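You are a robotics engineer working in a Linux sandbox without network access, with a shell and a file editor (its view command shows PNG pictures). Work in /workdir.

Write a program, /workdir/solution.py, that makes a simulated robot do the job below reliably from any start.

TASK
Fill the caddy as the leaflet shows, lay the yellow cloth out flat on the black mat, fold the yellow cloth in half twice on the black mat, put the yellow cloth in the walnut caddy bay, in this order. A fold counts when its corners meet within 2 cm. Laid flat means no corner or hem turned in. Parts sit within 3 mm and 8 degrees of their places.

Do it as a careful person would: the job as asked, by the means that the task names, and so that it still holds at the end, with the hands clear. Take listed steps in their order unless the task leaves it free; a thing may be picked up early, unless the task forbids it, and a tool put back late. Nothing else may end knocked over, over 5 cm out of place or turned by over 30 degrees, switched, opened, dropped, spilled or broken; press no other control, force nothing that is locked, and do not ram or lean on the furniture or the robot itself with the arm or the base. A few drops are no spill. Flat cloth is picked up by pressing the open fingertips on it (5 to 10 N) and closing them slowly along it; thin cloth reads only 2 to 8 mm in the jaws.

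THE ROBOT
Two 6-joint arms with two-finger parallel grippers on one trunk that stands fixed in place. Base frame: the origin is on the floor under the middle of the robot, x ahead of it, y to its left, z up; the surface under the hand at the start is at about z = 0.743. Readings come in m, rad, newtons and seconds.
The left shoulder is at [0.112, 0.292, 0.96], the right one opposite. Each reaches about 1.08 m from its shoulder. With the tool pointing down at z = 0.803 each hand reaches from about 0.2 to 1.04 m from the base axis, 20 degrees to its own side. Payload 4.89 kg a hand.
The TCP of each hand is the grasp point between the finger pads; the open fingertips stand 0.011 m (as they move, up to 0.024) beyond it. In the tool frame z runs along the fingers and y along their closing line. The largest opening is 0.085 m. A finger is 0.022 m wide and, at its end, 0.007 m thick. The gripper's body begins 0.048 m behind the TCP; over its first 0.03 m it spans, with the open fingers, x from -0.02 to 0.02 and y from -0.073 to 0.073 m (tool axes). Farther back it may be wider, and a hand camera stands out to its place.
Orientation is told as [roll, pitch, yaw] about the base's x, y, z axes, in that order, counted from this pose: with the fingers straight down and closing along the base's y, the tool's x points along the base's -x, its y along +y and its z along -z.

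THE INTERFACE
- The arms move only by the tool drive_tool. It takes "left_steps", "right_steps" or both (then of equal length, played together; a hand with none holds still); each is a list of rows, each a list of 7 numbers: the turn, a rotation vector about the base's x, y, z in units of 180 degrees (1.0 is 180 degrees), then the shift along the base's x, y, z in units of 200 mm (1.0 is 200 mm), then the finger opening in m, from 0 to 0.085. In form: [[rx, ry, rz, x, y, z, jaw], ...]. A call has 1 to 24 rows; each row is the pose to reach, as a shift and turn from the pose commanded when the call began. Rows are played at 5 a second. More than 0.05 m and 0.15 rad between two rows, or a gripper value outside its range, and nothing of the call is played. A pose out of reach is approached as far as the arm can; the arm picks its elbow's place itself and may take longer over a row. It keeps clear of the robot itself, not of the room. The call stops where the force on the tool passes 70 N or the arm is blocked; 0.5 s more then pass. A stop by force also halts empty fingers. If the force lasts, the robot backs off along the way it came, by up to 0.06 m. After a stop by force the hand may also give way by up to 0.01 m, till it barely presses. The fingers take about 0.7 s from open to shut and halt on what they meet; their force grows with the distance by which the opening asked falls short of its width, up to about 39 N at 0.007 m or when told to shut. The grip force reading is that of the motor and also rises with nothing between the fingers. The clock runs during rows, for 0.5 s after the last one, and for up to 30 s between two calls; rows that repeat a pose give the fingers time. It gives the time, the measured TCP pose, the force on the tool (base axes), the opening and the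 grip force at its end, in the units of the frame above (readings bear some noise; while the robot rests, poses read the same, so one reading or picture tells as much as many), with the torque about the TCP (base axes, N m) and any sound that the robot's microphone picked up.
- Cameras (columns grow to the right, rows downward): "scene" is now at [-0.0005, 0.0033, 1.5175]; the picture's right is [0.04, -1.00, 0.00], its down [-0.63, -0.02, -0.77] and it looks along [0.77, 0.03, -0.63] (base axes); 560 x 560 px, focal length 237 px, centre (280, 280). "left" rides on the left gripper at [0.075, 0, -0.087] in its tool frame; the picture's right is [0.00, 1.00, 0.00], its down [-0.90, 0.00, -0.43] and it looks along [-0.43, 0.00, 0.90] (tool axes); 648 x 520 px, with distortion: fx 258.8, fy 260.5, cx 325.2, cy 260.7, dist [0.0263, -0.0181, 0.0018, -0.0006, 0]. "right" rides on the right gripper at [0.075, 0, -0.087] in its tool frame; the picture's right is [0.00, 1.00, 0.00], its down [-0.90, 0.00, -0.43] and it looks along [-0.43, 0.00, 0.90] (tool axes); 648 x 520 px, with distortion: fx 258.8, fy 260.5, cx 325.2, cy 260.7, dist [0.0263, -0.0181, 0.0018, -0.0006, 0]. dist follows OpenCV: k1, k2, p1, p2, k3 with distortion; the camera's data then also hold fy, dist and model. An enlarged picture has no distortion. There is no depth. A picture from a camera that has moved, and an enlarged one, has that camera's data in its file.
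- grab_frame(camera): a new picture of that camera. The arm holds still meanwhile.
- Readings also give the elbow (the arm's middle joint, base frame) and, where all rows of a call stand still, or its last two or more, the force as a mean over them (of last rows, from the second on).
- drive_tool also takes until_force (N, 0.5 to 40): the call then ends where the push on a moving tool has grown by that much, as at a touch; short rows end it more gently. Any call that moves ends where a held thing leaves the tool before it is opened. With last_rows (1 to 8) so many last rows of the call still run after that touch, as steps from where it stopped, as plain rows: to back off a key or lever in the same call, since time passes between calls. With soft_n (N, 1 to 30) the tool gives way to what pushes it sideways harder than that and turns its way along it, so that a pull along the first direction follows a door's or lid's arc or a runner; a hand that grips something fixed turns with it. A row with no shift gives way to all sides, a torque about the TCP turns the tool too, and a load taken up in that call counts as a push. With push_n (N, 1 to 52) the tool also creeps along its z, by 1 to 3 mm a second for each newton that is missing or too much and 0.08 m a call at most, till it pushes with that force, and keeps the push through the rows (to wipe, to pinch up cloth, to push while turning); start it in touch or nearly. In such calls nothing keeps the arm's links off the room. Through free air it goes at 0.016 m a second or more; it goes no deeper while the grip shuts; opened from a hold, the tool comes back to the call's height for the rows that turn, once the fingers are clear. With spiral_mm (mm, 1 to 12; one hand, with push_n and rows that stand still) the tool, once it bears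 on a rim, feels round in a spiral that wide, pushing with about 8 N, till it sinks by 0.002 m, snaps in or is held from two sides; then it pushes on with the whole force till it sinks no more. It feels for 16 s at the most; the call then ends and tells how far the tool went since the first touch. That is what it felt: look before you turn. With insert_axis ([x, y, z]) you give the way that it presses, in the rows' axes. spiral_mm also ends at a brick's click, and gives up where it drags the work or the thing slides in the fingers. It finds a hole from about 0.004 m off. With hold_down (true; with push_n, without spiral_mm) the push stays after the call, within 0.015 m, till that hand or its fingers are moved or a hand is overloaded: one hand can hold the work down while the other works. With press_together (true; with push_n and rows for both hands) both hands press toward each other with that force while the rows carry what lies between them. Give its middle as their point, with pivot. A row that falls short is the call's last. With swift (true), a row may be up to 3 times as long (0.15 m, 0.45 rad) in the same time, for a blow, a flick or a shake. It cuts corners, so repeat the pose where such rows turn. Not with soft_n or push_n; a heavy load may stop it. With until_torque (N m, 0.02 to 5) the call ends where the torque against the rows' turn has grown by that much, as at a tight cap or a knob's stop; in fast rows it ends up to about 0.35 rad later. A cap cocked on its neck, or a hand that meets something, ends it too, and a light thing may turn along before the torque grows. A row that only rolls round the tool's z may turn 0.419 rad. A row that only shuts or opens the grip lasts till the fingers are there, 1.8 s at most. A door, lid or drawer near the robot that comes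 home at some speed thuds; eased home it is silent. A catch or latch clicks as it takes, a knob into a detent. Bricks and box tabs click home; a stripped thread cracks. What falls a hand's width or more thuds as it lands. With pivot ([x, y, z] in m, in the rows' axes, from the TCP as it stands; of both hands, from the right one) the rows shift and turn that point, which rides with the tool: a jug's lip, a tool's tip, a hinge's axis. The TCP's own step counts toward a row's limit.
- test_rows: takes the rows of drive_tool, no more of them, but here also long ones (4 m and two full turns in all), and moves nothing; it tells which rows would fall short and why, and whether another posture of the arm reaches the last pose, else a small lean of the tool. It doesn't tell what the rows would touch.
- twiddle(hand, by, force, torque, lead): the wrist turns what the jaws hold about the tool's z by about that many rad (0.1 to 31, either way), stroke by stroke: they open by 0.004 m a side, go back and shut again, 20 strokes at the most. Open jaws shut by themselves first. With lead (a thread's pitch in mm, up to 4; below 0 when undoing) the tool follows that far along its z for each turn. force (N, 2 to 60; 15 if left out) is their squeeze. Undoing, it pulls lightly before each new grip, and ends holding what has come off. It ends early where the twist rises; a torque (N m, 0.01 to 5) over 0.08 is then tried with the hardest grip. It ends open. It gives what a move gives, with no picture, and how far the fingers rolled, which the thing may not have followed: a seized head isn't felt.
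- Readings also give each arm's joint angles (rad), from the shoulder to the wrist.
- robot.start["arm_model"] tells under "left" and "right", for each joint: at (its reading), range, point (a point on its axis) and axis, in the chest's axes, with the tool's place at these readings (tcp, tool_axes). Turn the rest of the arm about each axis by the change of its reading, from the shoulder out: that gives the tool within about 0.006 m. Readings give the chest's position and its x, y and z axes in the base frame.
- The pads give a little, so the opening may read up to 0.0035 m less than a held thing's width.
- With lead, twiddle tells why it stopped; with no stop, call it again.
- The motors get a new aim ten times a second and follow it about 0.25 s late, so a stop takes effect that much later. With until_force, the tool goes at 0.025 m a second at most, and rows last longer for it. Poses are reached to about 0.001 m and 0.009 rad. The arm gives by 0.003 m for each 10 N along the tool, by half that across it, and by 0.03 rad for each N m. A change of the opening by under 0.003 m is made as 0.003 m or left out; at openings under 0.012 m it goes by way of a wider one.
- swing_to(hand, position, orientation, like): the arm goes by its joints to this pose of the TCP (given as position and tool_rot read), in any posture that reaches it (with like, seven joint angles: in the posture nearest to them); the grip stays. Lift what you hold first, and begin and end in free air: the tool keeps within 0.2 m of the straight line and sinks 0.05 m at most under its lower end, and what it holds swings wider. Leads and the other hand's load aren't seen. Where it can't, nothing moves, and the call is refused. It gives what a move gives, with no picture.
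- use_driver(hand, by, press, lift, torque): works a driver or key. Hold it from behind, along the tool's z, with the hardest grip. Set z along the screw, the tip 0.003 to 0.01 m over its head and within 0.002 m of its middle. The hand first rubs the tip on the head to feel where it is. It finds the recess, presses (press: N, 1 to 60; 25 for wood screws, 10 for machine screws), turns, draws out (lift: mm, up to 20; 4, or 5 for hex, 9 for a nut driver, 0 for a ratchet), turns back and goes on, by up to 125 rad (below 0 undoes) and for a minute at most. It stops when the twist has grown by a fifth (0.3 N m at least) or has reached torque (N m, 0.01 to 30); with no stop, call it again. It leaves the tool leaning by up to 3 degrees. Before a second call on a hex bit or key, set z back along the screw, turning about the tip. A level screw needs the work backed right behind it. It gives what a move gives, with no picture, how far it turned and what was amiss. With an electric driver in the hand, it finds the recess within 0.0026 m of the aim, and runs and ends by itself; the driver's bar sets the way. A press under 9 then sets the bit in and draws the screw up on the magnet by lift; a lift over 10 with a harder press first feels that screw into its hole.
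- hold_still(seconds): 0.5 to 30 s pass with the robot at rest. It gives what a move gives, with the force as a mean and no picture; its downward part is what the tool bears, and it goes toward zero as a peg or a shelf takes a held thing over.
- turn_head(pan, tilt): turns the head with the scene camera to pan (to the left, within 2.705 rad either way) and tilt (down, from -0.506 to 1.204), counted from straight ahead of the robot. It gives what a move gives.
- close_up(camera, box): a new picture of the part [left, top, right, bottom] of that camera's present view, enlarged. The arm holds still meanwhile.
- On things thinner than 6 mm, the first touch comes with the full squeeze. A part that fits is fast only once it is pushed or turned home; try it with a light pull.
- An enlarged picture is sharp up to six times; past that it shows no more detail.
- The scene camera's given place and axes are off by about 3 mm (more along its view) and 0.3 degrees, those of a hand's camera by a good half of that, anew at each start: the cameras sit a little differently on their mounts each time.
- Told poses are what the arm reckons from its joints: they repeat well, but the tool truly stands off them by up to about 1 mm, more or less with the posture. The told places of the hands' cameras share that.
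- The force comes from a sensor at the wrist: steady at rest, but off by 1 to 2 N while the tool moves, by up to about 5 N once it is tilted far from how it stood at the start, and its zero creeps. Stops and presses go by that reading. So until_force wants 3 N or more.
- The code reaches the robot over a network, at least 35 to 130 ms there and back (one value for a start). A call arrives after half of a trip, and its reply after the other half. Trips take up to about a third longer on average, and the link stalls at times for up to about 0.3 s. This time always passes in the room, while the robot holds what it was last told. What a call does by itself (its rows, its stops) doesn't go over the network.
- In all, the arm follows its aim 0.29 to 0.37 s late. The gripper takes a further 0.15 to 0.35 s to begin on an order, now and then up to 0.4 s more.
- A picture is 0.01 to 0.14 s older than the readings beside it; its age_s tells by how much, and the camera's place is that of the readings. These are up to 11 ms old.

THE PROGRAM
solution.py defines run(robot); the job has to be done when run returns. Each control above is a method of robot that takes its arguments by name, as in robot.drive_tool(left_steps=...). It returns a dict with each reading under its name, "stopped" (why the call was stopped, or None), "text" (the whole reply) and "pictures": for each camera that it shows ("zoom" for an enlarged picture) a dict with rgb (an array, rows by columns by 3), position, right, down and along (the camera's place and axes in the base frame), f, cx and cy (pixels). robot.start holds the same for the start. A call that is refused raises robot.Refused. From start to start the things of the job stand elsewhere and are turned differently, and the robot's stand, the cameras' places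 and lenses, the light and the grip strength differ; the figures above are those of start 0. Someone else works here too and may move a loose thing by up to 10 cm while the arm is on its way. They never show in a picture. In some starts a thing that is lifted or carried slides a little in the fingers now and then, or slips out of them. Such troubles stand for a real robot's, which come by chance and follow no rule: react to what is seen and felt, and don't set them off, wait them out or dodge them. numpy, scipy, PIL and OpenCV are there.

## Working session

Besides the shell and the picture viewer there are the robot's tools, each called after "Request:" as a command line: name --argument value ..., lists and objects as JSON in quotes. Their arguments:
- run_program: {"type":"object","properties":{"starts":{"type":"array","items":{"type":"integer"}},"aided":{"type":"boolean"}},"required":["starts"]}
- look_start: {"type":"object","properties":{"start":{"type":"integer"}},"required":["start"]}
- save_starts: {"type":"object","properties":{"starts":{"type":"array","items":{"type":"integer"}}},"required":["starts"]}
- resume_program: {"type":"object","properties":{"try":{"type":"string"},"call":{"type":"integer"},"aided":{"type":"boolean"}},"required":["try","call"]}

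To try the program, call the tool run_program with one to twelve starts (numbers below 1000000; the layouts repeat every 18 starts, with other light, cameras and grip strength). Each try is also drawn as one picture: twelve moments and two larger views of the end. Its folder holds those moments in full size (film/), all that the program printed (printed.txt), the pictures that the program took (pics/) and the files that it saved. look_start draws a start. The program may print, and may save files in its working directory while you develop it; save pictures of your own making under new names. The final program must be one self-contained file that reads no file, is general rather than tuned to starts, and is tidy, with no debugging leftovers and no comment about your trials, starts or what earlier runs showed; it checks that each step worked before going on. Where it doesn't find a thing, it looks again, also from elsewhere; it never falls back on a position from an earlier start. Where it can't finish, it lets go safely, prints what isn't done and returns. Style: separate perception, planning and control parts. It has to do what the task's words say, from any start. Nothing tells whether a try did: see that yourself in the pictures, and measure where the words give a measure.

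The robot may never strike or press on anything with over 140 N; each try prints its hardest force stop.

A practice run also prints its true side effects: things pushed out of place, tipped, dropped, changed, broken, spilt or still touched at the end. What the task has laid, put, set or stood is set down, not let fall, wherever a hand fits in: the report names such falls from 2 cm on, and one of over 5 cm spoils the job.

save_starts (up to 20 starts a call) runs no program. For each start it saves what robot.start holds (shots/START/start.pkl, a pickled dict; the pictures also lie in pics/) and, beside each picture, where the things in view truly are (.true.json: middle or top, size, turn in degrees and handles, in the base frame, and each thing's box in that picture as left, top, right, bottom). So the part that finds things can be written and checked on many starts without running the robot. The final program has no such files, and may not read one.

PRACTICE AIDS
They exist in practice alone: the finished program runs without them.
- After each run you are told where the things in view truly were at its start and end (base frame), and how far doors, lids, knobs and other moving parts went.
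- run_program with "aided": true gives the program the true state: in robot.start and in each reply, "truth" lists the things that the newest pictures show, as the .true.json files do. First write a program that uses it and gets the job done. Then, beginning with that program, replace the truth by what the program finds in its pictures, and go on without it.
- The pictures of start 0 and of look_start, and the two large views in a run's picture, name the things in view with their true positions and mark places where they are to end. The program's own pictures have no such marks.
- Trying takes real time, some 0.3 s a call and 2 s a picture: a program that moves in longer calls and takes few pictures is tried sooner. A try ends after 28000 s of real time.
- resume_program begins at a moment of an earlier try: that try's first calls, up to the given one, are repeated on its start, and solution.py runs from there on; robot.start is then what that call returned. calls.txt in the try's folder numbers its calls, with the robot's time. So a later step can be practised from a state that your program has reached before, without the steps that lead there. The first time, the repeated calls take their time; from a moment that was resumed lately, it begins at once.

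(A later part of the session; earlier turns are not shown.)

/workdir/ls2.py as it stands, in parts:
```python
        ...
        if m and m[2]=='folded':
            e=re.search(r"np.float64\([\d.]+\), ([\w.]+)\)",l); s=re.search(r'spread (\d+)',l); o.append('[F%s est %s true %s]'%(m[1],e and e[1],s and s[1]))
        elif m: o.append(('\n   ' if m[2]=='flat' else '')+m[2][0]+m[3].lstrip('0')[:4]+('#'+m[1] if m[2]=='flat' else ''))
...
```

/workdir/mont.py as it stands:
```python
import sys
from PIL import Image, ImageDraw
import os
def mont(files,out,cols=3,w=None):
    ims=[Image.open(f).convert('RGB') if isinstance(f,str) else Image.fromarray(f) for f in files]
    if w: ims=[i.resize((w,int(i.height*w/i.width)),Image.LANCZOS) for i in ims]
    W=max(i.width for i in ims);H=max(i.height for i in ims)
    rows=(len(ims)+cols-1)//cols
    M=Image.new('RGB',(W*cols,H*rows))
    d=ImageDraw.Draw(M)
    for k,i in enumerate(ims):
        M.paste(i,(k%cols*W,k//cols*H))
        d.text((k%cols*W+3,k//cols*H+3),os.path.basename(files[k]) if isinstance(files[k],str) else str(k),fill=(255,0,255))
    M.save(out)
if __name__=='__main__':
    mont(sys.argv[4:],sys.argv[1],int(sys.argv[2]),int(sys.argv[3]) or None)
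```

View /tmp/m.png

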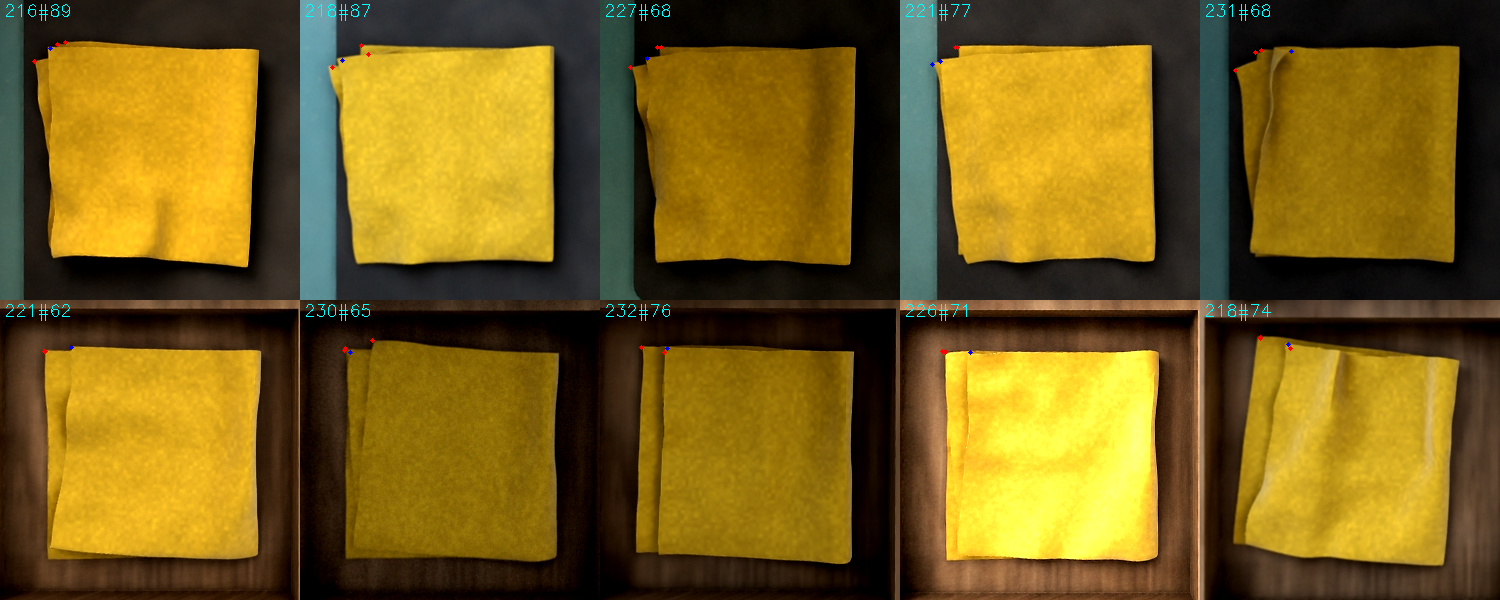

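```bash
cd /workdir && grep '>>' runs/090_start223/log.txt | tail -62 | sed 's/np.float64//g; s/array//g' | cut -c1-190; cat src/e_parts.py
```

```text
>> 39 survey filler stick up [0.6785 0.3692 0.766 ] 414 1.61 0.82 true-est [-0.5 -1.2  0. ] tilt 0 yaw 109.0 (est 19)
>> 39 survey filler stick TUMBLED [ 0.6048 -0.5248  0.7655] 1041 2.41 0.35 true-est [141.2 243.8 -19.5] tilt 90 yaw -27.0 (est 47)
>> plan {'name': 'filler stick', 'plan': ('left', False, (0.11), 0.029)}
>> 40 close filler stick up [0.6784 0.3682 0.766 ] 414 1.61 0.71 true-est [-0.4 -0.2  0. ] tilt 0 yaw 109.0 (est 19)
>> 41 carried filler stick {'hand': 'left', 'stopped': None} w 0.0129 true-est [-0.1 -0.7 -1.3] tilt 1 yaw 119.0 (est 30) 
>> inhand {'share': 0.7451242208480835, 'd': ([-0.8969, -0.6733,  2.7644]), 'tilt': (0.7789430123792846), 'slid': False}
>> 42 put filler stick {'hand': 'left'} w 0.0207 true-est [-0.2 -0.5  0. ] tilt 0 yaw 119.0 (est 30) goal true-est [-0.2 -0.4  0. ] tilt 0 yaw 119.0 (est 30)
>> plan {'name': 'filler stick', 'plan': ('right', False, (0.07), 0.029)}
>> 43 close filler stick up [ 0.6819 -0.0655  0.769 ] 523 1.37 0.78 true-est [0.1 0.5 0. ] tilt 0 yaw 119.0 (est 29)
>> 44 carried filler stick {'hand': 'right', 'stopped': None} w 0.0129 true-est [-0.1  1.1  0.1] tilt 0 yaw 120.0 (est 30) 
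>> inhand {'share': 0.6681152582168579, 'd': ([-1.1275,  0.4106,  0.4598]), 'tilt': (1.099671743379758), 'slid': False}
>> 45 put filler stick {'hand': 'right'} w 0.0207 true-est [0.1 0.9 0. ] tilt 0 yaw 120.0 (est 30) goal true-est [0.8 1.6 0. ] tilt 0 yaw 120.0 (est 30)
>> plan {'name': 'filler stick', 'plan': ('right', False, (0.07), 0.029)}
>> 46 close filler stick up [ 0.6826 -0.0637  0.769 ] 414 1.61 0.79 true-est [0.4 0.7 0. ] tilt 0 yaw 120.0 (est 30)
>> 47 carried filler stick {'hand': 'right', 'stopped': None} w 0.0129 true-est [-0.6  0.7 -0.1] tilt 1 yaw 119.0 (est 30) 
>> inhand {'share': 0.7678056955337524, 'd': ([-1.3849,  0.1019,  0.7695]), 'tilt': (0.38259008392939386), 'slid': False}
>> 48 put filler stick {'hand': 'right'} w 0.0207 true-est [0.1 0.5 0. ] tilt 0 yaw 119.0 (est 30) goal true-est [0.8 0.6 0. ] tilt 0 yaw 119.0 (est 30)
>> plan {'name': 'filler stick', 'plan': ('right', False, (0.07), 0.029)}
>> 49 close filler stick up [ 0.6822 -0.0647  0.769 ] 414 1.61 0.69 true-est [0.8 0.7 0. ] tilt 0 yaw 119.0 (est 29)
>> 50 carried filler stick {'hand': 'right', 'stopped': None} w 0.0129 true-est [-0.1  0.9 -0.6] tilt 0 yaw 120.0 (est 30) 
>> inhand {'share': 0.8057895302772522, 'd': ([-1.6731,  0.0365,  1.4082]), 'tilt': (1.009897719835537), 'slid': False}
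>> 51 put filler stick {'hand': 'right'} w 0.0207 true-est [-0.1  0.9  0. ] tilt 0 yaw 120.0 (est 30) goal true-est [-0.2  0.6  0. ] tilt 0 yaw 120.0 (est 30)
>> plan {'name': 'filler stick', 'plan': ('right', False, (0.07), 0.029)}
>> 52 close filler stick up [ 0.6822 -0.0646  0.769 ] 414 1.61 0.71 true-est [-0.2  0.6  0. ] tilt 0 yaw 120.0 (est 30)
>> 53 carried filler stick {'hand': 'right', 'stopped': None} w 0.0133 true-est [0.1 0.5 0.5] tilt 0 yaw 120.0 (est 30) 
>> inhand {'share': 0.7307295203208923, 'd': ([-1.1794,  0.1784,  1.205 ]), 'tilt': (0.9082717126617701), 'slid': False}
>> 54 put filler stick {'hand': 'right'} w 0.0207 true-est [0.2 0.8 0. ] tilt 0 yaw 120.0 (est 30) goal true-est [-0.2  0.6  0. ] tilt 0 yaw 120.0 (est 30)
>> plan {'name': 'filler stick', 'plan': ('right', False, (0.07), 0.029)}
>> 55 close filler stick up [ 0.6821 -0.0645  0.769 ] 414 1.61 0.72 true-est [-0.1  0.5  0. ] tilt 0 yaw 120.0 (est 30)
>> 56 carried filler stick {'hand': 'right', 'stopped': None} w 0.0133 true-est [-0.4  0.  -0.2] tilt 1 yaw 119.0 (est 30) 
>> inhand {'share': 0.715499222278595, 'd': ([-1.1078,  0.4328,  1.2002]), 'tilt': (0.43887296246231156), 'slid': False}
>> 57 put filler stick {'hand': 'right'} w 0.0207 true-est [-0.5 -0.2  0. ] tilt 0 yaw 119.0 (est 30) goal true-est [-0.2  0.6  0. ] tilt 0 yaw 119.0 (est 30)
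>> plan {'name': 'filler stick', 'plan': ('right', False, (0.07), 0.029)}
>> 58 close filler stick up [ 0.6818 -0.0643  0.769 ] 414 1.61 0.77 true-est [0.2 0.3 0. ] tilt 0 yaw 119.0 (est 29)
>> 59 carried filler stick {'hand': 'right', 'stopped': None} w 0.0129 true-est [0.3 1.  0.5] tilt 0 yaw 120.0 (est 30) 
>> inhand {'share': 0.7865215539932251, 'd': ([-1.3834, -0.1921,  1.1403]), 'tilt': (1.0428841752027826), 'slid': False}
>> 60 put filler stick {'hand': 'right'} w 0.0207 true-est [0.1 0.3 0. ] tilt 0 yaw 120.0 (est 30) goal true-est [-0.2  0.6  0. ] tilt 0 yaw 120.0 (est 30)
>> plan {'name': 'filler stick', 'plan': ('right', False, (0.07), 0.029)}
>> 61 close filler stick up [ 0.6817 -0.0641  0.769 ] 414 1.61 0.76 true-est [0.3 0.1 0. ] tilt 0 yaw 120.0 (est 30)
>> 62 carried filler stick {'hand': 'right', 'stopped': None} w 0.0129 true-est [ 0.   1.  -0.2] tilt 0 yaw 120.0 (est 30) 
>> inhand {'share': 0.7075495719909668, 'd': ([-1.3839,  0.3239,  0.9999]), 'tilt': (1.0423087387716146), 'slid': False}
>> 63 put filler stick {'hand': 'right'} w 0.0207 true-est [-0.2  0.7  0. ] tilt 0 yaw 120.0 (est 30) goal true-est [-0.2  1.6  0. ] tilt 0 yaw 120.0 (est 30)
>> plan {'name': 'filler stick', 'plan': ('right', False, (0.07), 0.029)}
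>> 64 close filler stick up [ 0.6821 -0.0637  0.769 ] 414 1.61 0.77 true-est [-0.1  0.7  0. ] tilt 0 yaw 120.0 (est 30)
>> 65 carried filler stick {'hand': 'right', 'stopped': None} w 0.0133 true-est [-0.   0.7  0.1] tilt 0 yaw 120.0 (est 30) 
>> inhand {'share': 0.9230188131332397, 'd': ([-1.2175, -0.087 ,  1.2438]), 'tilt': (0.8725376187971363), 'slid': False}
>> 66 put filler stick {'hand': 'right'} w 0.0207 true-est [-0.3  0.8  0. ] tilt 0 yaw 120.0 (est 30) goal true-est [-0.2  0.6  0. ] tilt 0 yaw 120.0 (est 30)
>> plan {'name': 'filler stick', 'plan': ('right', False, (0.07), 0.029)}
>> 67 close filler stick up [ 0.6818 -0.0645  0.769 ] 414 1.61 0.69 true-est [0.2 0.5 0. ] tilt 0 yaw 120.0 (est 31)
>> 68 carried filler stick {'hand': 'right', 'stopped': None} w 0.0133 true-est [ 0.4  0.3 -0.2] tilt 0 yaw 119.0 (est 30) 
>> inhand {'share': 0.7252668738365173, 'd': ([-1.5331,  0.3982,  0.7273]), 'tilt': (0.5201308679711919), 'slid': False}
>> 69 put filler stick {'hand': 'right'} w 0.0207 true-est [-0.1  0.1  0. ] tilt 0 yaw 119.0 (est 30) goal true-est [-0.2  0.6  0. ] tilt 0 yaw 119.0 (est 30)
>> plan {'name': 'filler stick', 'plan': ('right', False, (0.07), 0.029)}
>> 70 close filler stick up [ 0.682  -0.0639  0.769 ] 414 1.61 0.75 true-est [ 0.  -0.1  0. ] tilt 0 yaw 119.0 (est 29)
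>> 71 carried filler stick {'hand': 'right', 'stopped': None} w 0.0133 true-est [-0.3  0.6 -0.2] tilt 0 yaw 120.0 (est 30) 
>> inhand {'share': 0.7529051303863525, 'd': ([-1.0361, -0.025 ,  1.5071]), 'tilt': (0.9660981263128856), 'slid': False}
>> 72 put filler stick {'hand': 'right'} w 0.0207 true-est [-0.5  0.7  0. ] tilt 0 yaw 120.0 (est 30) goal true-est [-0.2  0.6  0. ] tilt 0 yaw 120.0 (est 30)
>> plan {'name': 'filler stick', 'plan': ('right', False, (0.07), 0.029)}
>> 73 close filler stick up [ 0.6821 -0.0645  0.769 ] 414 1.61 0.7 true-est [-0.1  0.5  0. ] tilt 0 yaw 120.0 (est 31)
>> 74 carried filler stick {'hand': 'right', 'stopped': None} w 0.0129 true-est [0.1 0.9 0.2] tilt 1 yaw 120.0 (est 30) 
>> inhand {'share': 0.704217255115509, 'd': ([-1.0959,  0.4666,  0.9104]), 'tilt': (1.055050251488581), 'slid': False}
>> 75 put filler stick {'hand': 'right'} w 0.0207 true-est [-0.   0.9  0. ] tilt 0 yaw 120.0 (est 30) goal true-est [-0.2  0.6  0. ] tilt 0 yaw 120.0 (est 30)


# =============================================================================
# The job, second stage: filling the caddy
# =============================================================================

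OVERLOOK_Z = 1.07
HOVER = 0.022


def overlook(rig, hand, spot, yaw):
    """Brings a hand up and over, till its camera looks down on this spot."""
    pose = rig.arm[hand].leaning(at_height(np.asarray(spot[:2]) + 0.04 * heading(yaw), OVERLOOK_Z), yaw)
    rig.move({hand: [risen(rig, hand, OVERLOOK_Z - 0.02), pose]}, jaw=MAX_JAW, speed=0.24, spin=0.72, settle=2)


def survey(rig, world, wanted, fallen, hands, offset):
    """Finds these kinds of parts, the pen holder and whatever else stands on these hands' sides of the table."""
    mat = world.bench.mat
    areas = {hand: mat.to_base(corners_of((0.125, 0.27 * OUTWARD[hand]), (0.65, 0.7), TABLE_Z)) for hand in hands}
    step_aside(rig, *HANDS)
    views = [rig.zoom("scene", area) for area in areas.values()]
    for hand, area in areas.items():
        for x, y, yaw in ((-0.08, 0.44, -1.57), (0.2, 0.44, -1.57), (0.2, 0.28, 1.57), (-0.08, 0.28, 1.57), (0.0, 0.05, 1.57)):
            overlook(rig, hand, mat.to_base([x + offset, (y - offset) * OUTWARD[hand], 0.0]), yaw * OUTWARD[hand])
            views.append(rig.zoom(hand, area))
        step_aside(rig, hand)
    evidences = [Evidence(view, world.bench) for view in views]
    for thing, evidence in itertools.product(world.seated, evidences):
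        evidence.explain(thing)
    corners = np.vstack(list(areas.values()))
    grid = Grid(corners.min(0), corners.max(0), 0.004)
    world.loose = find_things(evidences, world.bench, grid, wanted + [HOLDER], fallen)
    world.leftover = leftover_points(evidences, world.bench, grid)
    note('survey', views=views, found=world.loose, bench=world.bench, leftover=world.leftover, seated=world.seated, wanted=wanted, fallen=fallen)


def find_parts(rig, world, first_hands, fallen=(), shift=0.0):
    """Surveys the table till the parts for all empty holes are found, from other places each time."""
    wanted = [hole.kind for hole in world.empty_holes]
    for hands, offset in ((first_hands, 0.0), (HANDS, 0.05), (HANDS, -0.05)):
        survey(rig, world, wanted, fallen, hands, offset + shift)
        found = [thing.kind for thing in world.loose]
        fallen = [*fallen, *(kind for kind in wanted if found.count(kind) < wanted.count(kind))]
        if all(found.count(kind) == wanted.count(kind) for kind in wanted):
            return


def find_moved_caddy(rig, world):
    """Looks with the scene camera whether the caddy still stands where it stood."""
    step_aside(rig, *HANDS)
    known = world.bench.caddy
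    seen = track_caddy(rig.zoom("scene", corners_of(known.p[:2], (0.52, 0.42), TABLE_Z)), known, world.empty_holes)
    note('tracked', shift=seen and (seen.p - known.p) * 1000)
    if seen and dist(seen.p, known.p) > 0.003:
        world.move_caddy(seen)


def travel(rig, world, hand, body, goal, but=None, **options):
    """Goes clear of everything to above a pose. Returns why it was stopped, or None."""
    way = route(rig.arm[hand], body, rig.aim[hand], goal, world.obstacles(but), world.bench)
    return rig.move({hand: way}, settle=1, **options) if way else "no clear way"


def look_closely(rig, world, hand, part):
    """The part as the hand's camera sees it now; None where it isn't near its place."""
    view = rig.zoom(hand, part.points(), margin=30)
    for other in world.loose + world.seated:
        if other is not part and other.kind is not HOLDER and dist(other.middle, view.pose.p) < dist(part.middle, view.pose.p):
            view = view.hiding(silhouette(view, other.pose, pieces_of(other.kind), grow=3))
    evidence = Evidence(view, world.bench)
    seen = max((snap(guess, [evidence.view], level_moves(part), reaches=(0.004, 0.002, 0.001, 0.001))
                for guess in (part, refine(part, [evidence], level_moves(part), first=0.003, last=0.001))), key=lambda t: t.share)
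    note('close', views=[view], found=[seen], bench=world.bench)
    return seen if seen.share > 0.33 and dist(seen.middle, part.middle) < 0.007 else None


def has_part(rig, hand):
    return rig.width(hand) > 0.004 and rig.reading[hand + "_grasp_force"] > 8


def pick_up(rig, world, plan):
    """Grips the part of a plan. Returns its pose in the tool frame, or None where it isn't held."""
    hand, part, body = plan.hand, plan.part, hand_body(plan.jaw)
    hover = plan.grasp.on(part.pose)
    hover = hover.raised(part.points()[:, 2].max() + 0.025 - body.lowest(hover))
    if travel(rig, world, hand, body, hover, jaw=plan.jaw) or rig.move({hand: hover}, speed=0.12, settle=2):
        return None
    seen = look_closely(rig, world, hand, part)
    if seen is None:
        return None
    part.pose = seen.pose
    pick = plan.grasp.on(part.pose)
    rig.move({hand: pick.at_z(hover.p[2] - 0.015)}, settle=1)
    if not rig.move({hand: pick}, until_force=5, settle=1):
        rig.trim(hand, pick)
        rig.play({hand: [(pick, jaw) for jaw in (plan.grasp.width + 0.002, plan.grasp.width - 0.004, 0.0, 0.0)]})
        if -0.005 < rig.width(hand) - plan.grasp.width < 0.003:
            held = rig.pose(hand).inverse() @ part.pose @ level_pose(0, 0, plan.grasp.skew)
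            return held.shifted(np.array([0.0, -held.to_base(plan.grasp.hold * UP)[1], 0.0]))
    let_go(rig, plan, plan.jaw)
    return None


def let_go(rig, plan, jaw):
    """Opens the hand and lifts it clear of the part."""
    hand = plan.hand
    rig.set_jaws([hand], jaw, rows=3)
    rise = plan.part.points()[:, 2].max() + 0.02 - hand_body(jaw).lowest(rig.aim[hand])
    rig.move({hand: rig.aim[hand].raised(max(rise, 0.02))}, speed=0.12)


def set_down(rig, hand, place):
    """Lowers what the hand holds till it rests."""
    if not rig.move({hand: place.raised(0.005)}, until_force=4):
        rig.move({hand: place.raised(-0.015)}, speed=0.007, until_force=3.5)


def insert(rig, hand, seat):
    """Feels what the hand holds into its hole. Returns whether it went all the way down."""
    def left():
        return rig.pose(hand).p[2] - seat.p[2]

    above = seat.raised(HOLE_DEPTH + 0.004)
    if not rig.move({hand: above}, until_force=4, settle=1):
        rig.trim(hand, above)
        rig.move({hand: seat.raised(-0.005)}, speed=0.008, until_force=4)
    note('touch', rest=(rig.pose(hand).p - seat.p) * 1000)
    if has_part(rig, hand) and left() > 0.0015:
        rig.play({hand: [(rig.aim[hand], 0.0)] * 10}, push_n=9)
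        note('push', rest=(rig.pose(hand).p - seat.p) * 1000)
    if has_part(rig, hand) and left() > HOLE_DEPTH - 0.004:
        rig.play({hand: [(rig.aim[hand], 0.0)] * 8}, push_n=9, spiral_mm=4, insert_axis=[0, 0, -1])
        note('spiral', rest=(rig.pose(hand).p - seat.p) * 1000, stopped=rig.reading['stopped'])
    return has_part(rig, hand) and abs(left()) < 0.002


def aim_at_hole(world, plan, view, seen):
    """Finds the caddy afresh in a picture taken over the hole, and moves the plan's goal with it."""
    for thing in world.seated + [seen]:
        view = view.hiding(silhouette(view, thing.pose, pieces_of(thing.kind), grow=8))
    caddy, share = fit_caddy(view, world.bench.caddy, [plan.hole] * 2 + world.empty_holes)
    note('caddy', shift=(caddy.p - world.bench.caddy.p) * 1000, share=round(share, 2))
    if share > 0.5:
        plan.goal = caddy @ world.bench.caddy.inverse() @ plan.goal
        world.move_caddy(caddy)
    return share > 0.5


def bring(rig, world, plan, held):
    """Carries the part to over its goal and checks how it sits in the hand; one that has slid goes onto the mat.

    Returns its pose in the tool frame, or None where it was lost on the way.
    """
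    hand, part = plan.hand, plan.part
    for _ in range(4):
        hover = (plan.goal @ held.inverse()).raised(HOVER + (HOLE_DEPTH if plan.hole else 0.0))
        stopped = travel(rig, world, hand, loaded_hand_body(plan.grasp.width, part.kind, held), hover, but=part, speed=0.18)
        if not stopped and rig.aim[hand].p[2] > hover.p[2] + 0.004:
            stopped = rig.move({hand: hover}, until_force=5, settle=1)
        note('carried', rig=rig, hand=hand, held=held, part=part, stopped=stopped)
        if not has_part(rig, hand):
            return None
        tool = rig.pose(hand)
        gripped = Thing(part.kind, tool @ held)
        view = rig.zoom(hand, np.vstack([gripped.points(), gripped.pose.p - 0.03 * UP]), margin=45)
        seen = find_in_hand(part.kind, view, tool, held)
        note('inhand', share=seen.share, d=(seen.middle - gripped.middle) @ tool.axes * 1000, tilt=np.degrees(dist(seen.pose.axes[:, 2], gripped.pose.axes[:, 2])), slid=has_slid(gripped.pose, seen, view.pose.p))
        if has_slid(gripped.pose, seen, view.pose.p):
            held = tool.inverse() @ seen.pose
        elif not stopped and (plan.hole is None or aim_at_hole(world, plan, view, seen)):
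            return held.shifted(np.array([0.0, tool.to_local(seen.pose.p)[1] - held.p[1], 0.0]) * (plan.hole is not None))
        restage(world, plan, tool @ held, upright=not stopped and plan.goal.axes[2, 2] > 0.95)
    return held


def restage(world, plan, pose, upright):
    """Makes a free place on the mat the goal of a part that is now at this pose."""
    axes = turn_between(pose.axes[:, 2], UP) @ pose.axes if upright else pose.axes
    plan.goal, plan.hole = resting_at(plan.part.kind, staging_spot(world, plan.part), axes), None


def carry_out(rig, world, plan):
    """Takes a part and sets it down. Returns whether it is known where all the parts now are."""
    hand, part = plan.hand, plan.part
    step_aside(rig, *(other for other in HANDS if other != hand))
    held = pick_up(rig, world, plan)
    if held is None:
        return False
    rig.move({hand: rig.aim[hand].raised(0.024)}, speed=0.04 if part.pose.p[2] > MAT_Z + 0.002 else 0.1)
    held = bring(rig, world, plan, held)
    if held is not None and plan.hole and not insert(rig, hand, plan.goal @ held.inverse()):
        rig.move({hand: rig.aim[hand].raised(HOVER)}, speed=0.05)
        restage(world, plan, rig.pose(hand) @ held, upright=True)
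        held = bring(rig, world, plan, held) if has_part(rig, hand) else None
    if held is not None and plan.hole is None:
        set_down(rig, hand, plan.goal @ held.inverse())
    if held is None or not has_part(rig, hand):
        rig.move({hand: risen(rig, hand, TRAVEL_Z)})
        return False
    part.pose, part.tumbled = Pose(at_height((rig.pose(hand) @ held).p, plan.goal.p[2]), plan.goal.axes), False
    let_go(rig, plan, plan.release_jaw)
    note('put', rig=rig, hand=hand, part=part, goal=plan.goal)
    if plan.hole:
        world.seat(part, plan.hole)
    return True


def make_room(rig, world, part, attempt):
    """Draws a part that can't be gripped away from what is in the way. Returns whether there was a way to do that."""
    options = list(itertools.islice(plan_nudges(rig.arm, part, world), 1 + attempt // 3))
    if not options:
        return False
    hand, press = options[-1]
    note('nudge', hand=hand, at=fingertips(press.pose), shift=press.shift)
    step_aside(rig, *(other for other in HANDS if other != hand))
    if not travel(rig, world, hand, hand_body(0.0), press.pose.raised(0.04), jaw=0.0):
        stroke(rig, {hand: press})
    return True


def choose_move(arms, parts, hole, world):
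    plans = filter(None, (plan_next_move(arms, part, hole, world) for part in parts))
    return min(plans, key=lambda plan: (plan.hole is None, plan.cost), default=None)


def fill_hole(rig, world, hole):
    """Sets a part into this hole, looking for the parts afresh whenever one is not where it was expected."""
    for attempt in range(14):
        parts = [part for part in world.loose if part.kind is hole.kind]
        plan = choose_move(rig.arm, parts, hole, world)
        if parts and plan is None and not any(make_room(rig, world, part, attempt) for part in parts):
            world.leftover = world.leftover[:0]
            plan = choose_move(rig.arm, parts, hole, world)
        note('plan', name=hole.kind.name, plan=plan and (plan.hand, plan.hole is not None, round(plan.cost, 2), plan.jaw))
        meant_for_hole = plan is not None and plan.hole is not None
        if plan is None or not carry_out(rig, world, plan):
            find_parts(rig, world, HANDS, [hole.kind], 0.02 * (attempt % 3 - 1))
            if not parts and not any(part.kind is hole.kind for part in world.loose):
                raise Unfinished(f"the {hole.kind.name} was not found")
        elif hole not in world.empty_holes:
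            return
        elif meant_for_hole:
            find_moved_caddy(rig, world)
    raise Unfinished(f"the {hole.kind.name} could not be set into its hole")


def fill_caddy(rig, world):
    find_parts(rig, world, [LEFT])
    for hole in HOLES:
        fill_hole(rig, world, hole)
    world.leftover = world.leftover[:0]
    note('filled')
```

```bash
cd /workdir && grep '>>' runs/090_start223/log.txt | grep -v "close\|inhand\|survey\|carried" | sed 's/np.float64//g; s/array//g' | cut -c1-150 | grep -n "" | sed -n '21,48p'; grep -n "def track_caddy" -B32 -A22 src/b2_see.py; grep -n "def plan_next_move" -A42 src/b9_plan_parts.py
```

```text
21:>> plan {'name': 'pen', 'plan': ('right', True, (0.07), 0.03)}
22:>> caddy {'shift': ([-0.1653,  0.2194,  0.    ]), 'share': (1.0)}
23:>> touch {'rest': ([ 0.2721, -0.6131, -0.2977])}
24:>> 21 put pen {'hand': 'right'} w 0.0215 true-est [-0.6  0.9  0. ] tilt 0 yaw -89.0 (est 180) goal true-est [0.2 0.4 0. ] tilt 0 yaw -89.0 (est 180)
25:>> plan {'name': 'applicator', 'plan': ('left', False, (0.13), 0.041)}
26:>> 24 put applicator {'hand': 'left'} w 0.0337 true-est [-0.3 -0.3  0. ] tilt 0 yaw 46.0 (est 0) goal true-est [-0.2 -0.4  0. ] tilt 0 yaw 46.0 (est 0
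27:>> plan {'name': 'applicator', 'plan': ('right', True, (0.12), 0.041)}
28:>> caddy {'shift': ([-0.0513, -0.5962,  0.    ]), 'share': (1.0)}
29:>> touch {'rest': ([-0.0339,  0.1757, -0.0002])}
30:>> 27 put applicator {'hand': 'right'} w 0.0337 true-est [0.3 0.3 0. ] tilt 0 yaw 45.0 (est -0) goal true-est [0.3 0.5 0. ] tilt 0 yaw 45.0 (est -0)
31:>> plan {'name': 'wax tin', 'plan': ('left', False, (0.21), 0.062)}
32:>> 30 put wax tin {'hand': 'left'} w 0.054 true-est [-0.4 -0.6  0. ] tilt 0 yaw -91.0 (est 0) goal true-est [-0.2 -0.4  0. ] tilt 0 yaw -91.0 (est 0)
33:>> plan {'name': 'wax tin', 'plan': ('right', True, (0.27), 0.062)}
34:>> caddy {'shift': ([-1.0706,  0.5531,  0.    ]), 'share': (0.91)}
35:>> touch {'rest': ([-0.066 ,  0.4707,  0.2983])}
36:>> 33 put wax tin {'hand': 'right'} w 0.054 true-est [0.3 0.1 0. ] tilt 0 yaw -92.0 (est -1) goal true-est [0.3 0.6 0. ] tilt 0 yaw -92.0 (est -1)
37:>> plan {'name': 'filler stick', 'plan': ('left', False, (0.07), 0.029)}
38:>> 36 put filler stick {'hand': 'left'} w 0.0207 true-est [-0.7  0.5  0. ] tilt 0 yaw -31.0 (est 60) goal true-est [-0.2  0.6  0. ] tilt 0 yaw -31.0 (
39:>> plan {'name': 'filler stick', 'plan': ('right', True, (0.13), 0.029)}
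40:>> plan {'name': 'filler stick', 'plan': ('left', False, (0.11), 0.029)}
41:>> 42 put filler stick {'hand': 'left'} w 0.0207 true-est [-0.2 -0.5  0. ] tilt 0 yaw 119.0 (est 30) goal true-est [-0.2 -0.4  0. ] tilt 0 yaw 119.0 (
42:>> plan {'name': 'filler stick', 'plan': ('right', False, (0.07), 0.029)}
43:>> 45 put filler stick {'hand': 'right'} w 0.0207 true-est [0.1 0.9 0. ] tilt 0 yaw 120.0 (est 30) goal true-est [0.8 1.6 0. ] tilt 0 yaw 120.0 (est 3
44:>> plan {'name': 'filler stick', 'plan': ('right', False, (0.07), 0.029)}
45:>> 48 put filler stick {'hand': 'right'} w 0.0207 true-est [0.1 0.5 0. ] tilt 0 yaw 119.0 (est 30) goal true-est [0.8 0.6 0. ] tilt 0 yaw 119.0 (est 3
46:>> plan {'name': 'filler stick', 'plan': ('right', False, (0.07), 0.029)}
47:>> 51 put filler stick {'hand': 'right'} w 0.0207 true-est [-0.1  0.9  0. ] tilt 0 yaw 120.0 (est 30) goal true-est [-0.2  0.6  0. ] tilt 0 yaw 120.0 
48:>> plan {'name': 'filler stick', 'plan': ('right', False, (0.07), 0.029)}
215-    x = np.concatenate([np.zeros(3 * len(names)), *cameras.values()]) / spread
216-    for reach in reaches:
217-        poses, errors = unpack(x)
218-        edges = []
219-        for view, name, points, normals in sightings:
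220-            pixels, directions, scale = picture_normals(view.corrected(errors), poses[name].to_base(points),
221-                                                        normals @ poses[name].axes.T)
222-            seen = view.shows(pixels, margin=8)
223-            offsets, steep = steepest_step(view.rgb.mean(2, dtype=np.float32), pixels, directions,
224-                                           np.clip(reach * scale, 2.0, 40.0), rising=True)
225-            good = seen & (steep > 1.0)
226-            edges.append((view, name, points[good], (pixels + offsets[:, None] * directions)[good],
227-                          directions[good], scale[good], seen.sum()))
228-        noise = max(reach / 6, 0.0003)
229-
230-        def residuals(x):
231-            scaled = np.concatenate(misses(x, edges)) / noise
232-            return np.concatenate([np.sign(scaled) * np.sqrt(np.log1p(scaled ** 2)), x])
233-
234-        x = optimize.least_squares(residuals, x, max_nfev=25).x
235-    shares = [np.sum(np.abs(miss) < 0.001) / max(edge[-1], 1) for miss, edge in zip(misses(x, edges), edges)]
236-    return (*unpack(x), shares)
237-
238-
239-def fit_caddy(view, caddy, holes, reach=0.0075, step=0.001):
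240-    """The caddy near this pose, by the rims of its bay and of these empty holes, and the share of them that is seen."""
241-    points, normals = caddy_outline(holes)
242-    shift = best_slide([(view, caddy.to_base(points), normals @ caddy.axes.T)], reach, step)
243-    poses, _, shares = adjust([(view, "caddy", points, normals)], {"caddy": caddy.shifted(shift)}, {}, (0.003, 0.0015, 0.001))
244-    return poses["caddy"], shares[0]
245-
246-
247:def track_caddy(view, caddy, holes):
248-    """The caddy at this pose or within a hand's width of it; None where it isn't plainly seen."""
249-    searches = [(0.0, 0.003, 0.001)] + [(yaw, 0.11, 0.002) for yaw in sorted(np.linspace(-0.3, 0.3, 13), key=abs)]
250-    fits = (fit_caddy(view, slid(caddy, (0, 0, yaw)), holes, reach, step) for yaw, reach, step in searches)
251-    return next((pose for pose, share in fits if share > 0.7), None)
252-
253-
254-def silhouette(view, pose, pieces, grow=0):
255-    """The picture mask of convex pieces at a pose."""
256-    mask = np.zeros(view.rgb.shape[:2], np.uint8)
257-    for piece in pieces:
258-        hull = cv2.convexHull(np.clip(view.project(pose.to_base(piece)), -4000, 4000).astype(np.float32))
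259-        cv2.fillConvexPoly(mask, np.round(hull * 8).astype(np.int32), 1, shift=3)
260-    return cv2.dilate(mask, np.ones((2 * grow + 1,) * 2, np.uint8)) if grow else mask
261-
262-
263-def own_hand_mask(view, tool, jaw):
264-    """Where a hand's camera sees that hand."""
265-    base = slab(0.041, [(-0.066, -0.045, 0.045), (-0.095, -0.06, 0.06)])
266-    return silhouette(view, tool, finger_pieces(jaw) + [base], grow=int(0.025 * view.focal[0]))
229:def plan_next_move(arms, part, hole, world):
230-    """Straight into its hole if the right hand can do that; else onto the mat, upright if that can be done in one go."""
231-    spot = staging_spot(world, part)
232-    stages = [([level_pose(*spot[:2], yaw, MAT_Z) for yaw in np.radians(np.arange(0, 360, 30))], None, 4.0)]
233-    if part.upright:
234-        stages.insert(0, (seats(hole, world.bench.caddy), hole, 3.0 if dist(part.pose.p, spot) < 0.05 else 0.5))
235-    else:
236-        stages += [(poses, None, 4.0) for poses in lying_poses(part, spot)]
237-    for goals, into, budget in stages:
238-        best = None
239-        for hand in [RIGHT] if into else nearest_first(arms, part.middle):
240-            best = plan_transfer(hand, arms[hand], part, goals, world, best.cost if best else budget, not into) or best
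241-        if best:
242-            return replace(best, hole=into)
243-    return None
244-
245-
246-def plan_nudges(arms, part, world):
247-    """Presses on top of a part that draw it to where it has more room or is nearer, each with its hand, the best first."""
248-    own, obstacles = part.points(), world.obstacles(but=part)
249-    top, middle = own[:, 2].max(), part.middle[:2]
250-    walls = spatial.cKDTree(obstacles[obstacles[:, 2] > own[:, 2].min() + 0.006, :2])
251-    spots = Grid.around(middle, 0.048, 0.004).points(top).reshape(-1, 3)
252-    spots = spots[spatial.cKDTree(own[own[:, 2] > top - 0.002, :2]).query(spots[:, :2])[0] < 0.004]
253-    spots = spots[np.argsort(0.5 * np.linalg.norm(spots[:, :2] - middle, axis=1) - walls.query(spots[:, :2])[0].clip(0, 0.02))]
254-    home = staging_spot(world, part)[:2] - middle
255-
256-    def merit(shift):
257-        first, *later = (walls.query(own[::3, :2] + share * shift)[0].min() for share in np.linspace(0, 1, 9))
258-        if min(later) < min(first, 0.01) - 0.0015:
259-            return -np.inf
260-        return min(later[-1], 0.035) + 0.3 * shift @ home - 0.06 * np.linalg.norm(shift)
261-
262-    shifts = [(merit(shift), shift) for shift in (length * heading(angle) for length in (0.025, 0.045, 0.08)
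263-                                                  for angle in np.radians(np.arange(0, 360, 30)))]
264-    for worth, shift in sorted(shifts, key=lambda option: -option[0])[:12]:
265-        presses = ((hand, press_at(arms[hand], obstacles, spot, 0.01, shift))
266-                   for spot in spots[:12:3] for hand in nearest_first(arms, part.middle))
267-        yield from itertools.islice((option for option in presses if option[1]), int(np.isfinite(worth)))
```

```bash
cd /workdir && awk '/>> 36 put/{f=1} f{print} />> 40 close/{exit}' runs/090_start223/log.txt | grep -v "close_up" | sed 's/np.float64//g; s/array//g' | cut -c1-215 | head -34; ls runs/090_start223/n03[6-9]*jpg; python3 mont.py /tmp/m.png 4 380 runs/090_start223/n03[789]*.jpg runs/090_start223/film/07*.png
```

```text
>> 36 put filler stick {'hand': 'left'} w 0.0207 true-est [-0.7  0.5  0. ] tilt 0 yaw -31.0 (est 60) goal true-est [-0.2  0.6  0. ] tilt 0 yaw -31.0 (est 60)
>> plan {'name': 'filler stick', 'plan': ('right', True, (0.13), 0.029)}
#271 drive_tool real 3.4 t=464.8 {} | left n=15 [0.4792, 0.4996, 1.0591] [0.0, -0.009, 0.001] w=0.0207 g=0.0 F=[-0.3, -0.8, -0.3]
#272 drive_tool real 3.2 t=468.8 {} | right n=14 [0.6823, -0.0642, 0.843] [-0.007, 0.0, 1.047] w=0.0292 g=0.1 F=[-0.2, 0.0, -0.5]
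#273 drive_tool real 1.5 t=470.1 {} | right n=3 [0.6826, -0.0643, 0.8432] [-0.007, -0.002, 1.047] w=0.0292 g=0.0 F=[-0.6, -0.1, -0.7]
>> 37 close filler stick up [ 0.6821 -0.065   0.769 ] 700 1.55 0.88 true-est [-0.1  1.   0. ] tilt 0 yaw -31.0 (est 59)
#275 drive_tool real 1.1 t=471.9 {} | right n=2 [0.6823, -0.0642, 0.8287] [-0.007, -0.002, 1.028] w=0.0292 g=0.2 F=[-1.2, 0.4, -0.1]
#276 drive_tool real 2.2 t=474.3 {'until_force': 5} | right n=2 [0.682, -0.0645, 0.791] [-0.007, -0.002, 1.028] w=0.0292 g=0.1 F=[0.8, -0.1, -0.1]
#277 drive_tool real 1.2 t=475.4 {} | right n=2 [0.6822, -0.0645, 0.791] [0.0, 0.002, 1.028] w=0.0292 g=0.2 F=[0.3, 0.1, -0.4]
#278 drive_tool real 1.1 t=476.5 {} | right n=2 [0.6821, -0.0655, 0.791] [0.004, -0.002, 1.035] w=0.0292 g=0.0 F=[-0.4, 0.8, -0.1]
#279 drive_tool real 1.1 t=477.6 {} | right n=2 [0.6821, -0.0655, 0.7909] [0.003, -0.002, 1.026] w=0.0292 g=0.0 F=[-0.1, 0.0, 0.0]
#280 drive_tool real 2.7 t=479.9 {} | right n=4 [0.6821, -0.0655, 0.7909] [0.003, -0.002, 1.026] w=0.0133 g=37.6 F=[-0.4, 0.1, 0.0]
#281 drive_tool real 1.8 t=481.0 {} | right n=2 [0.682, -0.0653, 0.8149] [0.003, -0.002, 1.026] w=0.0129 g=23.7 F=[0.0, -0.5, -0.2]
#282 drive_tool real 6.1 t=484.6 {} | right n=15 [0.7787, -0.3806, 0.8439] [-0.002, -0.005, -0.021] w=0.0022 g=0.0 F=[-0.4, -0.6, 0.6] STOP stopped in row 15 (right hand): the held thing left the tool; the commanded
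>> 38 carried filler stick {'hand': 'right', 'stopped': 'stopped in row 15 (right hand): the held thing left the tool; the commanded pose is now the measured one'} w 0.0022 true-est [-33.2  99.7 -76. ] tilt 90 yaw -
#284 drive_tool real 1.4 t=485.7 {} | right n=2 [0.7786, -0.3808, 0.9196] [-0.002, -0.007, -0.021] w=0.0 g=32.7 F=[0.4, -0.3, -1.4]
#285 drive_tool real 2.9 t=488.2 {} | right n=9 [0.4796, -0.5, 1.0596] [0.004, -0.009, -0.003] w=0.0 g=33.3 F=[0.0, -0.2, -0.1]
#288 drive_tool real 4.6 t=492.9 {} | left n=14 [0.6329, 0.365, 1.0698] [0.004, -0.003, -1.571] w=0.0851 g=0.0 F=[-0.6, -0.5, -0.3]
#290 drive_tool real 2.9 t=495.4 {} | left n=9 [0.9125, 0.3646, 1.0695] [0.105, 0.002, -1.569] w=0.0851 g=0.1 F=[-0.2, -0.3, -0.5]
#292 drive_tool real 5.9 t=501.0 {} | left n=24 [0.9125, 0.2849, 1.0697] [-0.145, -0.002, 1.572] w=0.0851 g=0.1 F=[-0.2, 0.5, -0.2]
#293 drive_tool real 0.8 t=501.9 {} | left n=1 [0.9125, 0.2849, 1.0696] [-0.145, -0.002, 1.571] w=0.0851 g=0.0 F=[-0.2, 0.5, -0.3]
#295 drive_tool real 1.6 t=504.5 {} | left n=9 [0.6317, 0.2853, 1.069] [0.002, -0.007, 1.571] w=0.0851 g=0.1 F=[0.7, -0.2, -1.0]
#297 drive_tool real 3.1 t=507.0 {} | left n=9 [0.7117, 0.0549, 1.0692] [0.002, -0.007, 1.569] w=0.0851 g=0.1 F=[-0.4, -0.3, -0.6]
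#299 drive_tool real 4.2 t=510.6 {} | left n=14 [0.4791, 0.4997, 1.0589] [0.003, -0.012, 0.0] w=0.0851 g=0.1 F=[0.4, -0.5, 0.1]
#300 drive_tool real 3.3 t=515.1 {} | right n=14 [0.6318, -0.4347, 1.0695] [0.004, 0.002, 1.574] w=0.0851 g=0.0 F=[-0.6, -0.5, -0.7]
#302 drive_tool real 1.6 t=517.7 {} | right n=9 [0.9119, -0.4348, 1.0697] [-0.096, 0.021, 1.571] w=0.0851 g=0.0 F=[-0.6, -0.1, -0.2]
#304 drive_tool real 2.8 t=523.2 {} | right n=24 [0.9122, -0.3554, 1.0701] [0.101, -0.007, -1.569] w=0.0851 g=0.2 F=[-0.3, -0.5, -0.4]
#305 drive_tool real 0.9 t=524.1 {} | right n=1 [0.9122, -0.3554, 1.0701] [0.101, -0.007, -1.567] w=0.0851 g=0.1 F=[-0.4, -0.4, -0.5]
#307 drive_tool real 1.5 t=526.7 {} | right n=9 [0.6318, -0.3543, 1.0698] [0.0, -0.003, -1.566] w=0.0851 g=0.0 F=[-0.5, 0.5, -0.7]
#309 drive_tool real 1.8 t=529.3 {} | right n=9 [0.7121, -0.1242, 1.0696] [0.0, -0.003, -1.566] w=0.0851 g=0.0 F=[0.4, -0.6, -1.0]
#311 drive_tool real 2.5 t=532.8 {} | right n=14 [0.4795, -0.5004, 1.0597] [0.005, -0.005, 0.0] w=0.0851 g=0.1 F=[0.1, -0.3, -0.4]
>> 39 survey pen holder up [0.8134 0.3744 0.752 ] 8952 2.49 0.78 no truth
>> 39 survey filler stick up [1.014  0.2412 0.766 ] 527 1.73 0.83 true-est [-0.  -0.2  0. ] tilt 0 yaw 129.0 (est 40)
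>> 39 survey filler stick up [0.6785 0.3692 0.766 ] 414 1.61 0.82 true-est [-0.5 -1.2  0. ] tilt 0 yaw 109.0 (est 19)
runs/090_start223/n036_put.jpg
runs/090_start223/n037_close.jpg
runs/090_start223/n038_carried.jpg
runs/090_start223/n039_survey.jpg
```

View /tmp/m.png

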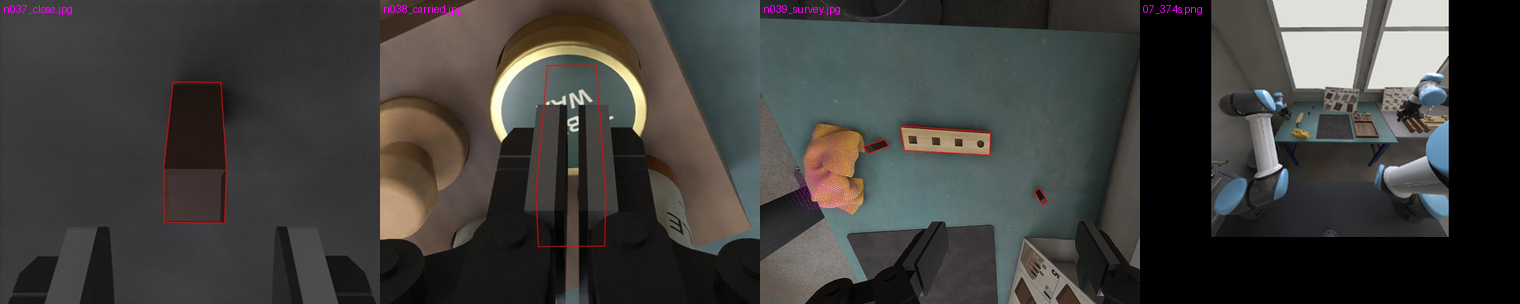

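```bash
cd /workdir && grep -B3 "forearm on" runs/090_start224/log.txt | head -4| cut -c1-330; grep ">> frame" runs/090_start2{24,33}/log.txt; grep ">> halved" runs/090_start227/log.txt | sed 's/\.0\b//g' | sed -n 2,4p; python3 - <<'EOF'
import re,glob
# near-flat states that were laid anew
for d in sorted(glob.glob('/workdir/runs/090_*')):
    L=[l[3:].strip() for l in open(d+'/log.txt') if re.match(r'>> \d+ (kite|pair|hem|stroke|flat)',l)]
    for a,b in zip(L,L[1:]):
        if b.split()[1] in('hem','pair') and float(b.split()[2])>0.93: print(d[-3:],b.split()[0],b.split()[2],re.search(r"gaps': (\[.*?\])",a)[1] if 'gaps' in a else '',end=' | ')
EOF
```

```text
#545 drive_tool real 8.3 t=1102.2 {} | left n=3 [0.4688, 0.1273, 0.7724] [0.803, -0.002, -1.573] w=0.02 g=0.0 F=[0.1, -0.1, -1.8]
#546 drive_tool real 4.9 t=1103.6 {} | left n=3 [0.4288, 0.1273, 0.7807] [0.803, -0.003, -1.573] w=0.02 g=0.1 F=[0.8, -0.4, -1.6] | right n=3 [0.471, -0.1404, 0.7883] [-0.797, 0.002, 1.571] w=0.002 g=25.9 F=[1.2, 1.3, -0.4]
#547 drive_tool real 7.0 t=1106.0 {} | left n=8 [0.4389, -0.0664, 0.7765] [0.974, -0.522, -2.197] w=0.03 g=0.0 F=[-2.3, -2.2, -3.4] EXTRA {'the left forearm leant on something, up to 4 N': ''}
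#548 drive_tool real 4.1 t=1107.5 {} | left n=6 [0.4614, -0.0766, 0.7768] [0.976, -0.522, -2.199] w=0.03 g=0.1 F=[-1.4, -3.9, -3.4] STOP stopped in row 5 (left hand): the arm was blocked (forearm on something outside); the comm EXTRA {'the left forearm leant on something, up to 52 N': '', 'hardest press of base, trunk or arm so 
runs/090_start224/log.txt:>> frame {'at': array([-0.025,  0.028])}
runs/090_start224/log.txt:>> frame {'at': array([-0.025,  0.028])}
runs/090_start224/log.txt:>> frame {'at': array([-0.025,  0.028])}
runs/090_start233/log.txt:>> frame {'at': array([-0.025,  0.028])}
runs/090_start233/log.txt:>> frame {'at': array([-0.025,  0.028])}
runs/090_start233/log.txt:>> frame {'at': array([-0.025,  0.028])}
>> halved {'outer': [[134, 149], [134, -149]], 'tops': [[136, 150], False], 'true': [[132, 147], [131, 143], [130, -150], [132, -149]], '@': 823}
>> halved {'outer': [[134, 149], [135, -149]], 'tops': [[137, 148], False], 'true': [[131, 148], [131, 143], [130, -150], [131, -149]], '@': 827}
>> halved {'outer': [[135, 149], [135, -148]], 'tops': [[137, 148], False], 'true': [[132, 148], [131, 143], [130, -150], [131, -149]], '@': 831}
216 105 0.94 [8, 22, 22, 23] | 216 108 0.99 [14, 3, 17, 17] | 218 68 0.95 [6, 6, 8, 22] | 221 58 1.0 [13, 10, 4, 13] | 222 94 1.02 [9, 11, 9, 3] | 222 106 0.97 [9, 9, 16, 22] | 226 64 0.95 [22, 10, 10, 22] | 227 65 1.01 [15, 11, 6, 15] | 230 85 0.96 [31, 31, 39, 39] | 230 89 0.95 [10, 16, 5, 4] | 230 92 0.95 [9, 9, 3, 9] | 230 104 0.99 [7, 16, 16, 9] | 230 108 1.01 [10, 10, 4, 5] | 230 111 1.01 [6, 19, 19, 5] | 231 79 0.96 [12, 5, 6, 12] | 233 97 0.94 [5, 19, 18, 6] | 233 110 1.0 [6, 1, 20, 15] | 
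```

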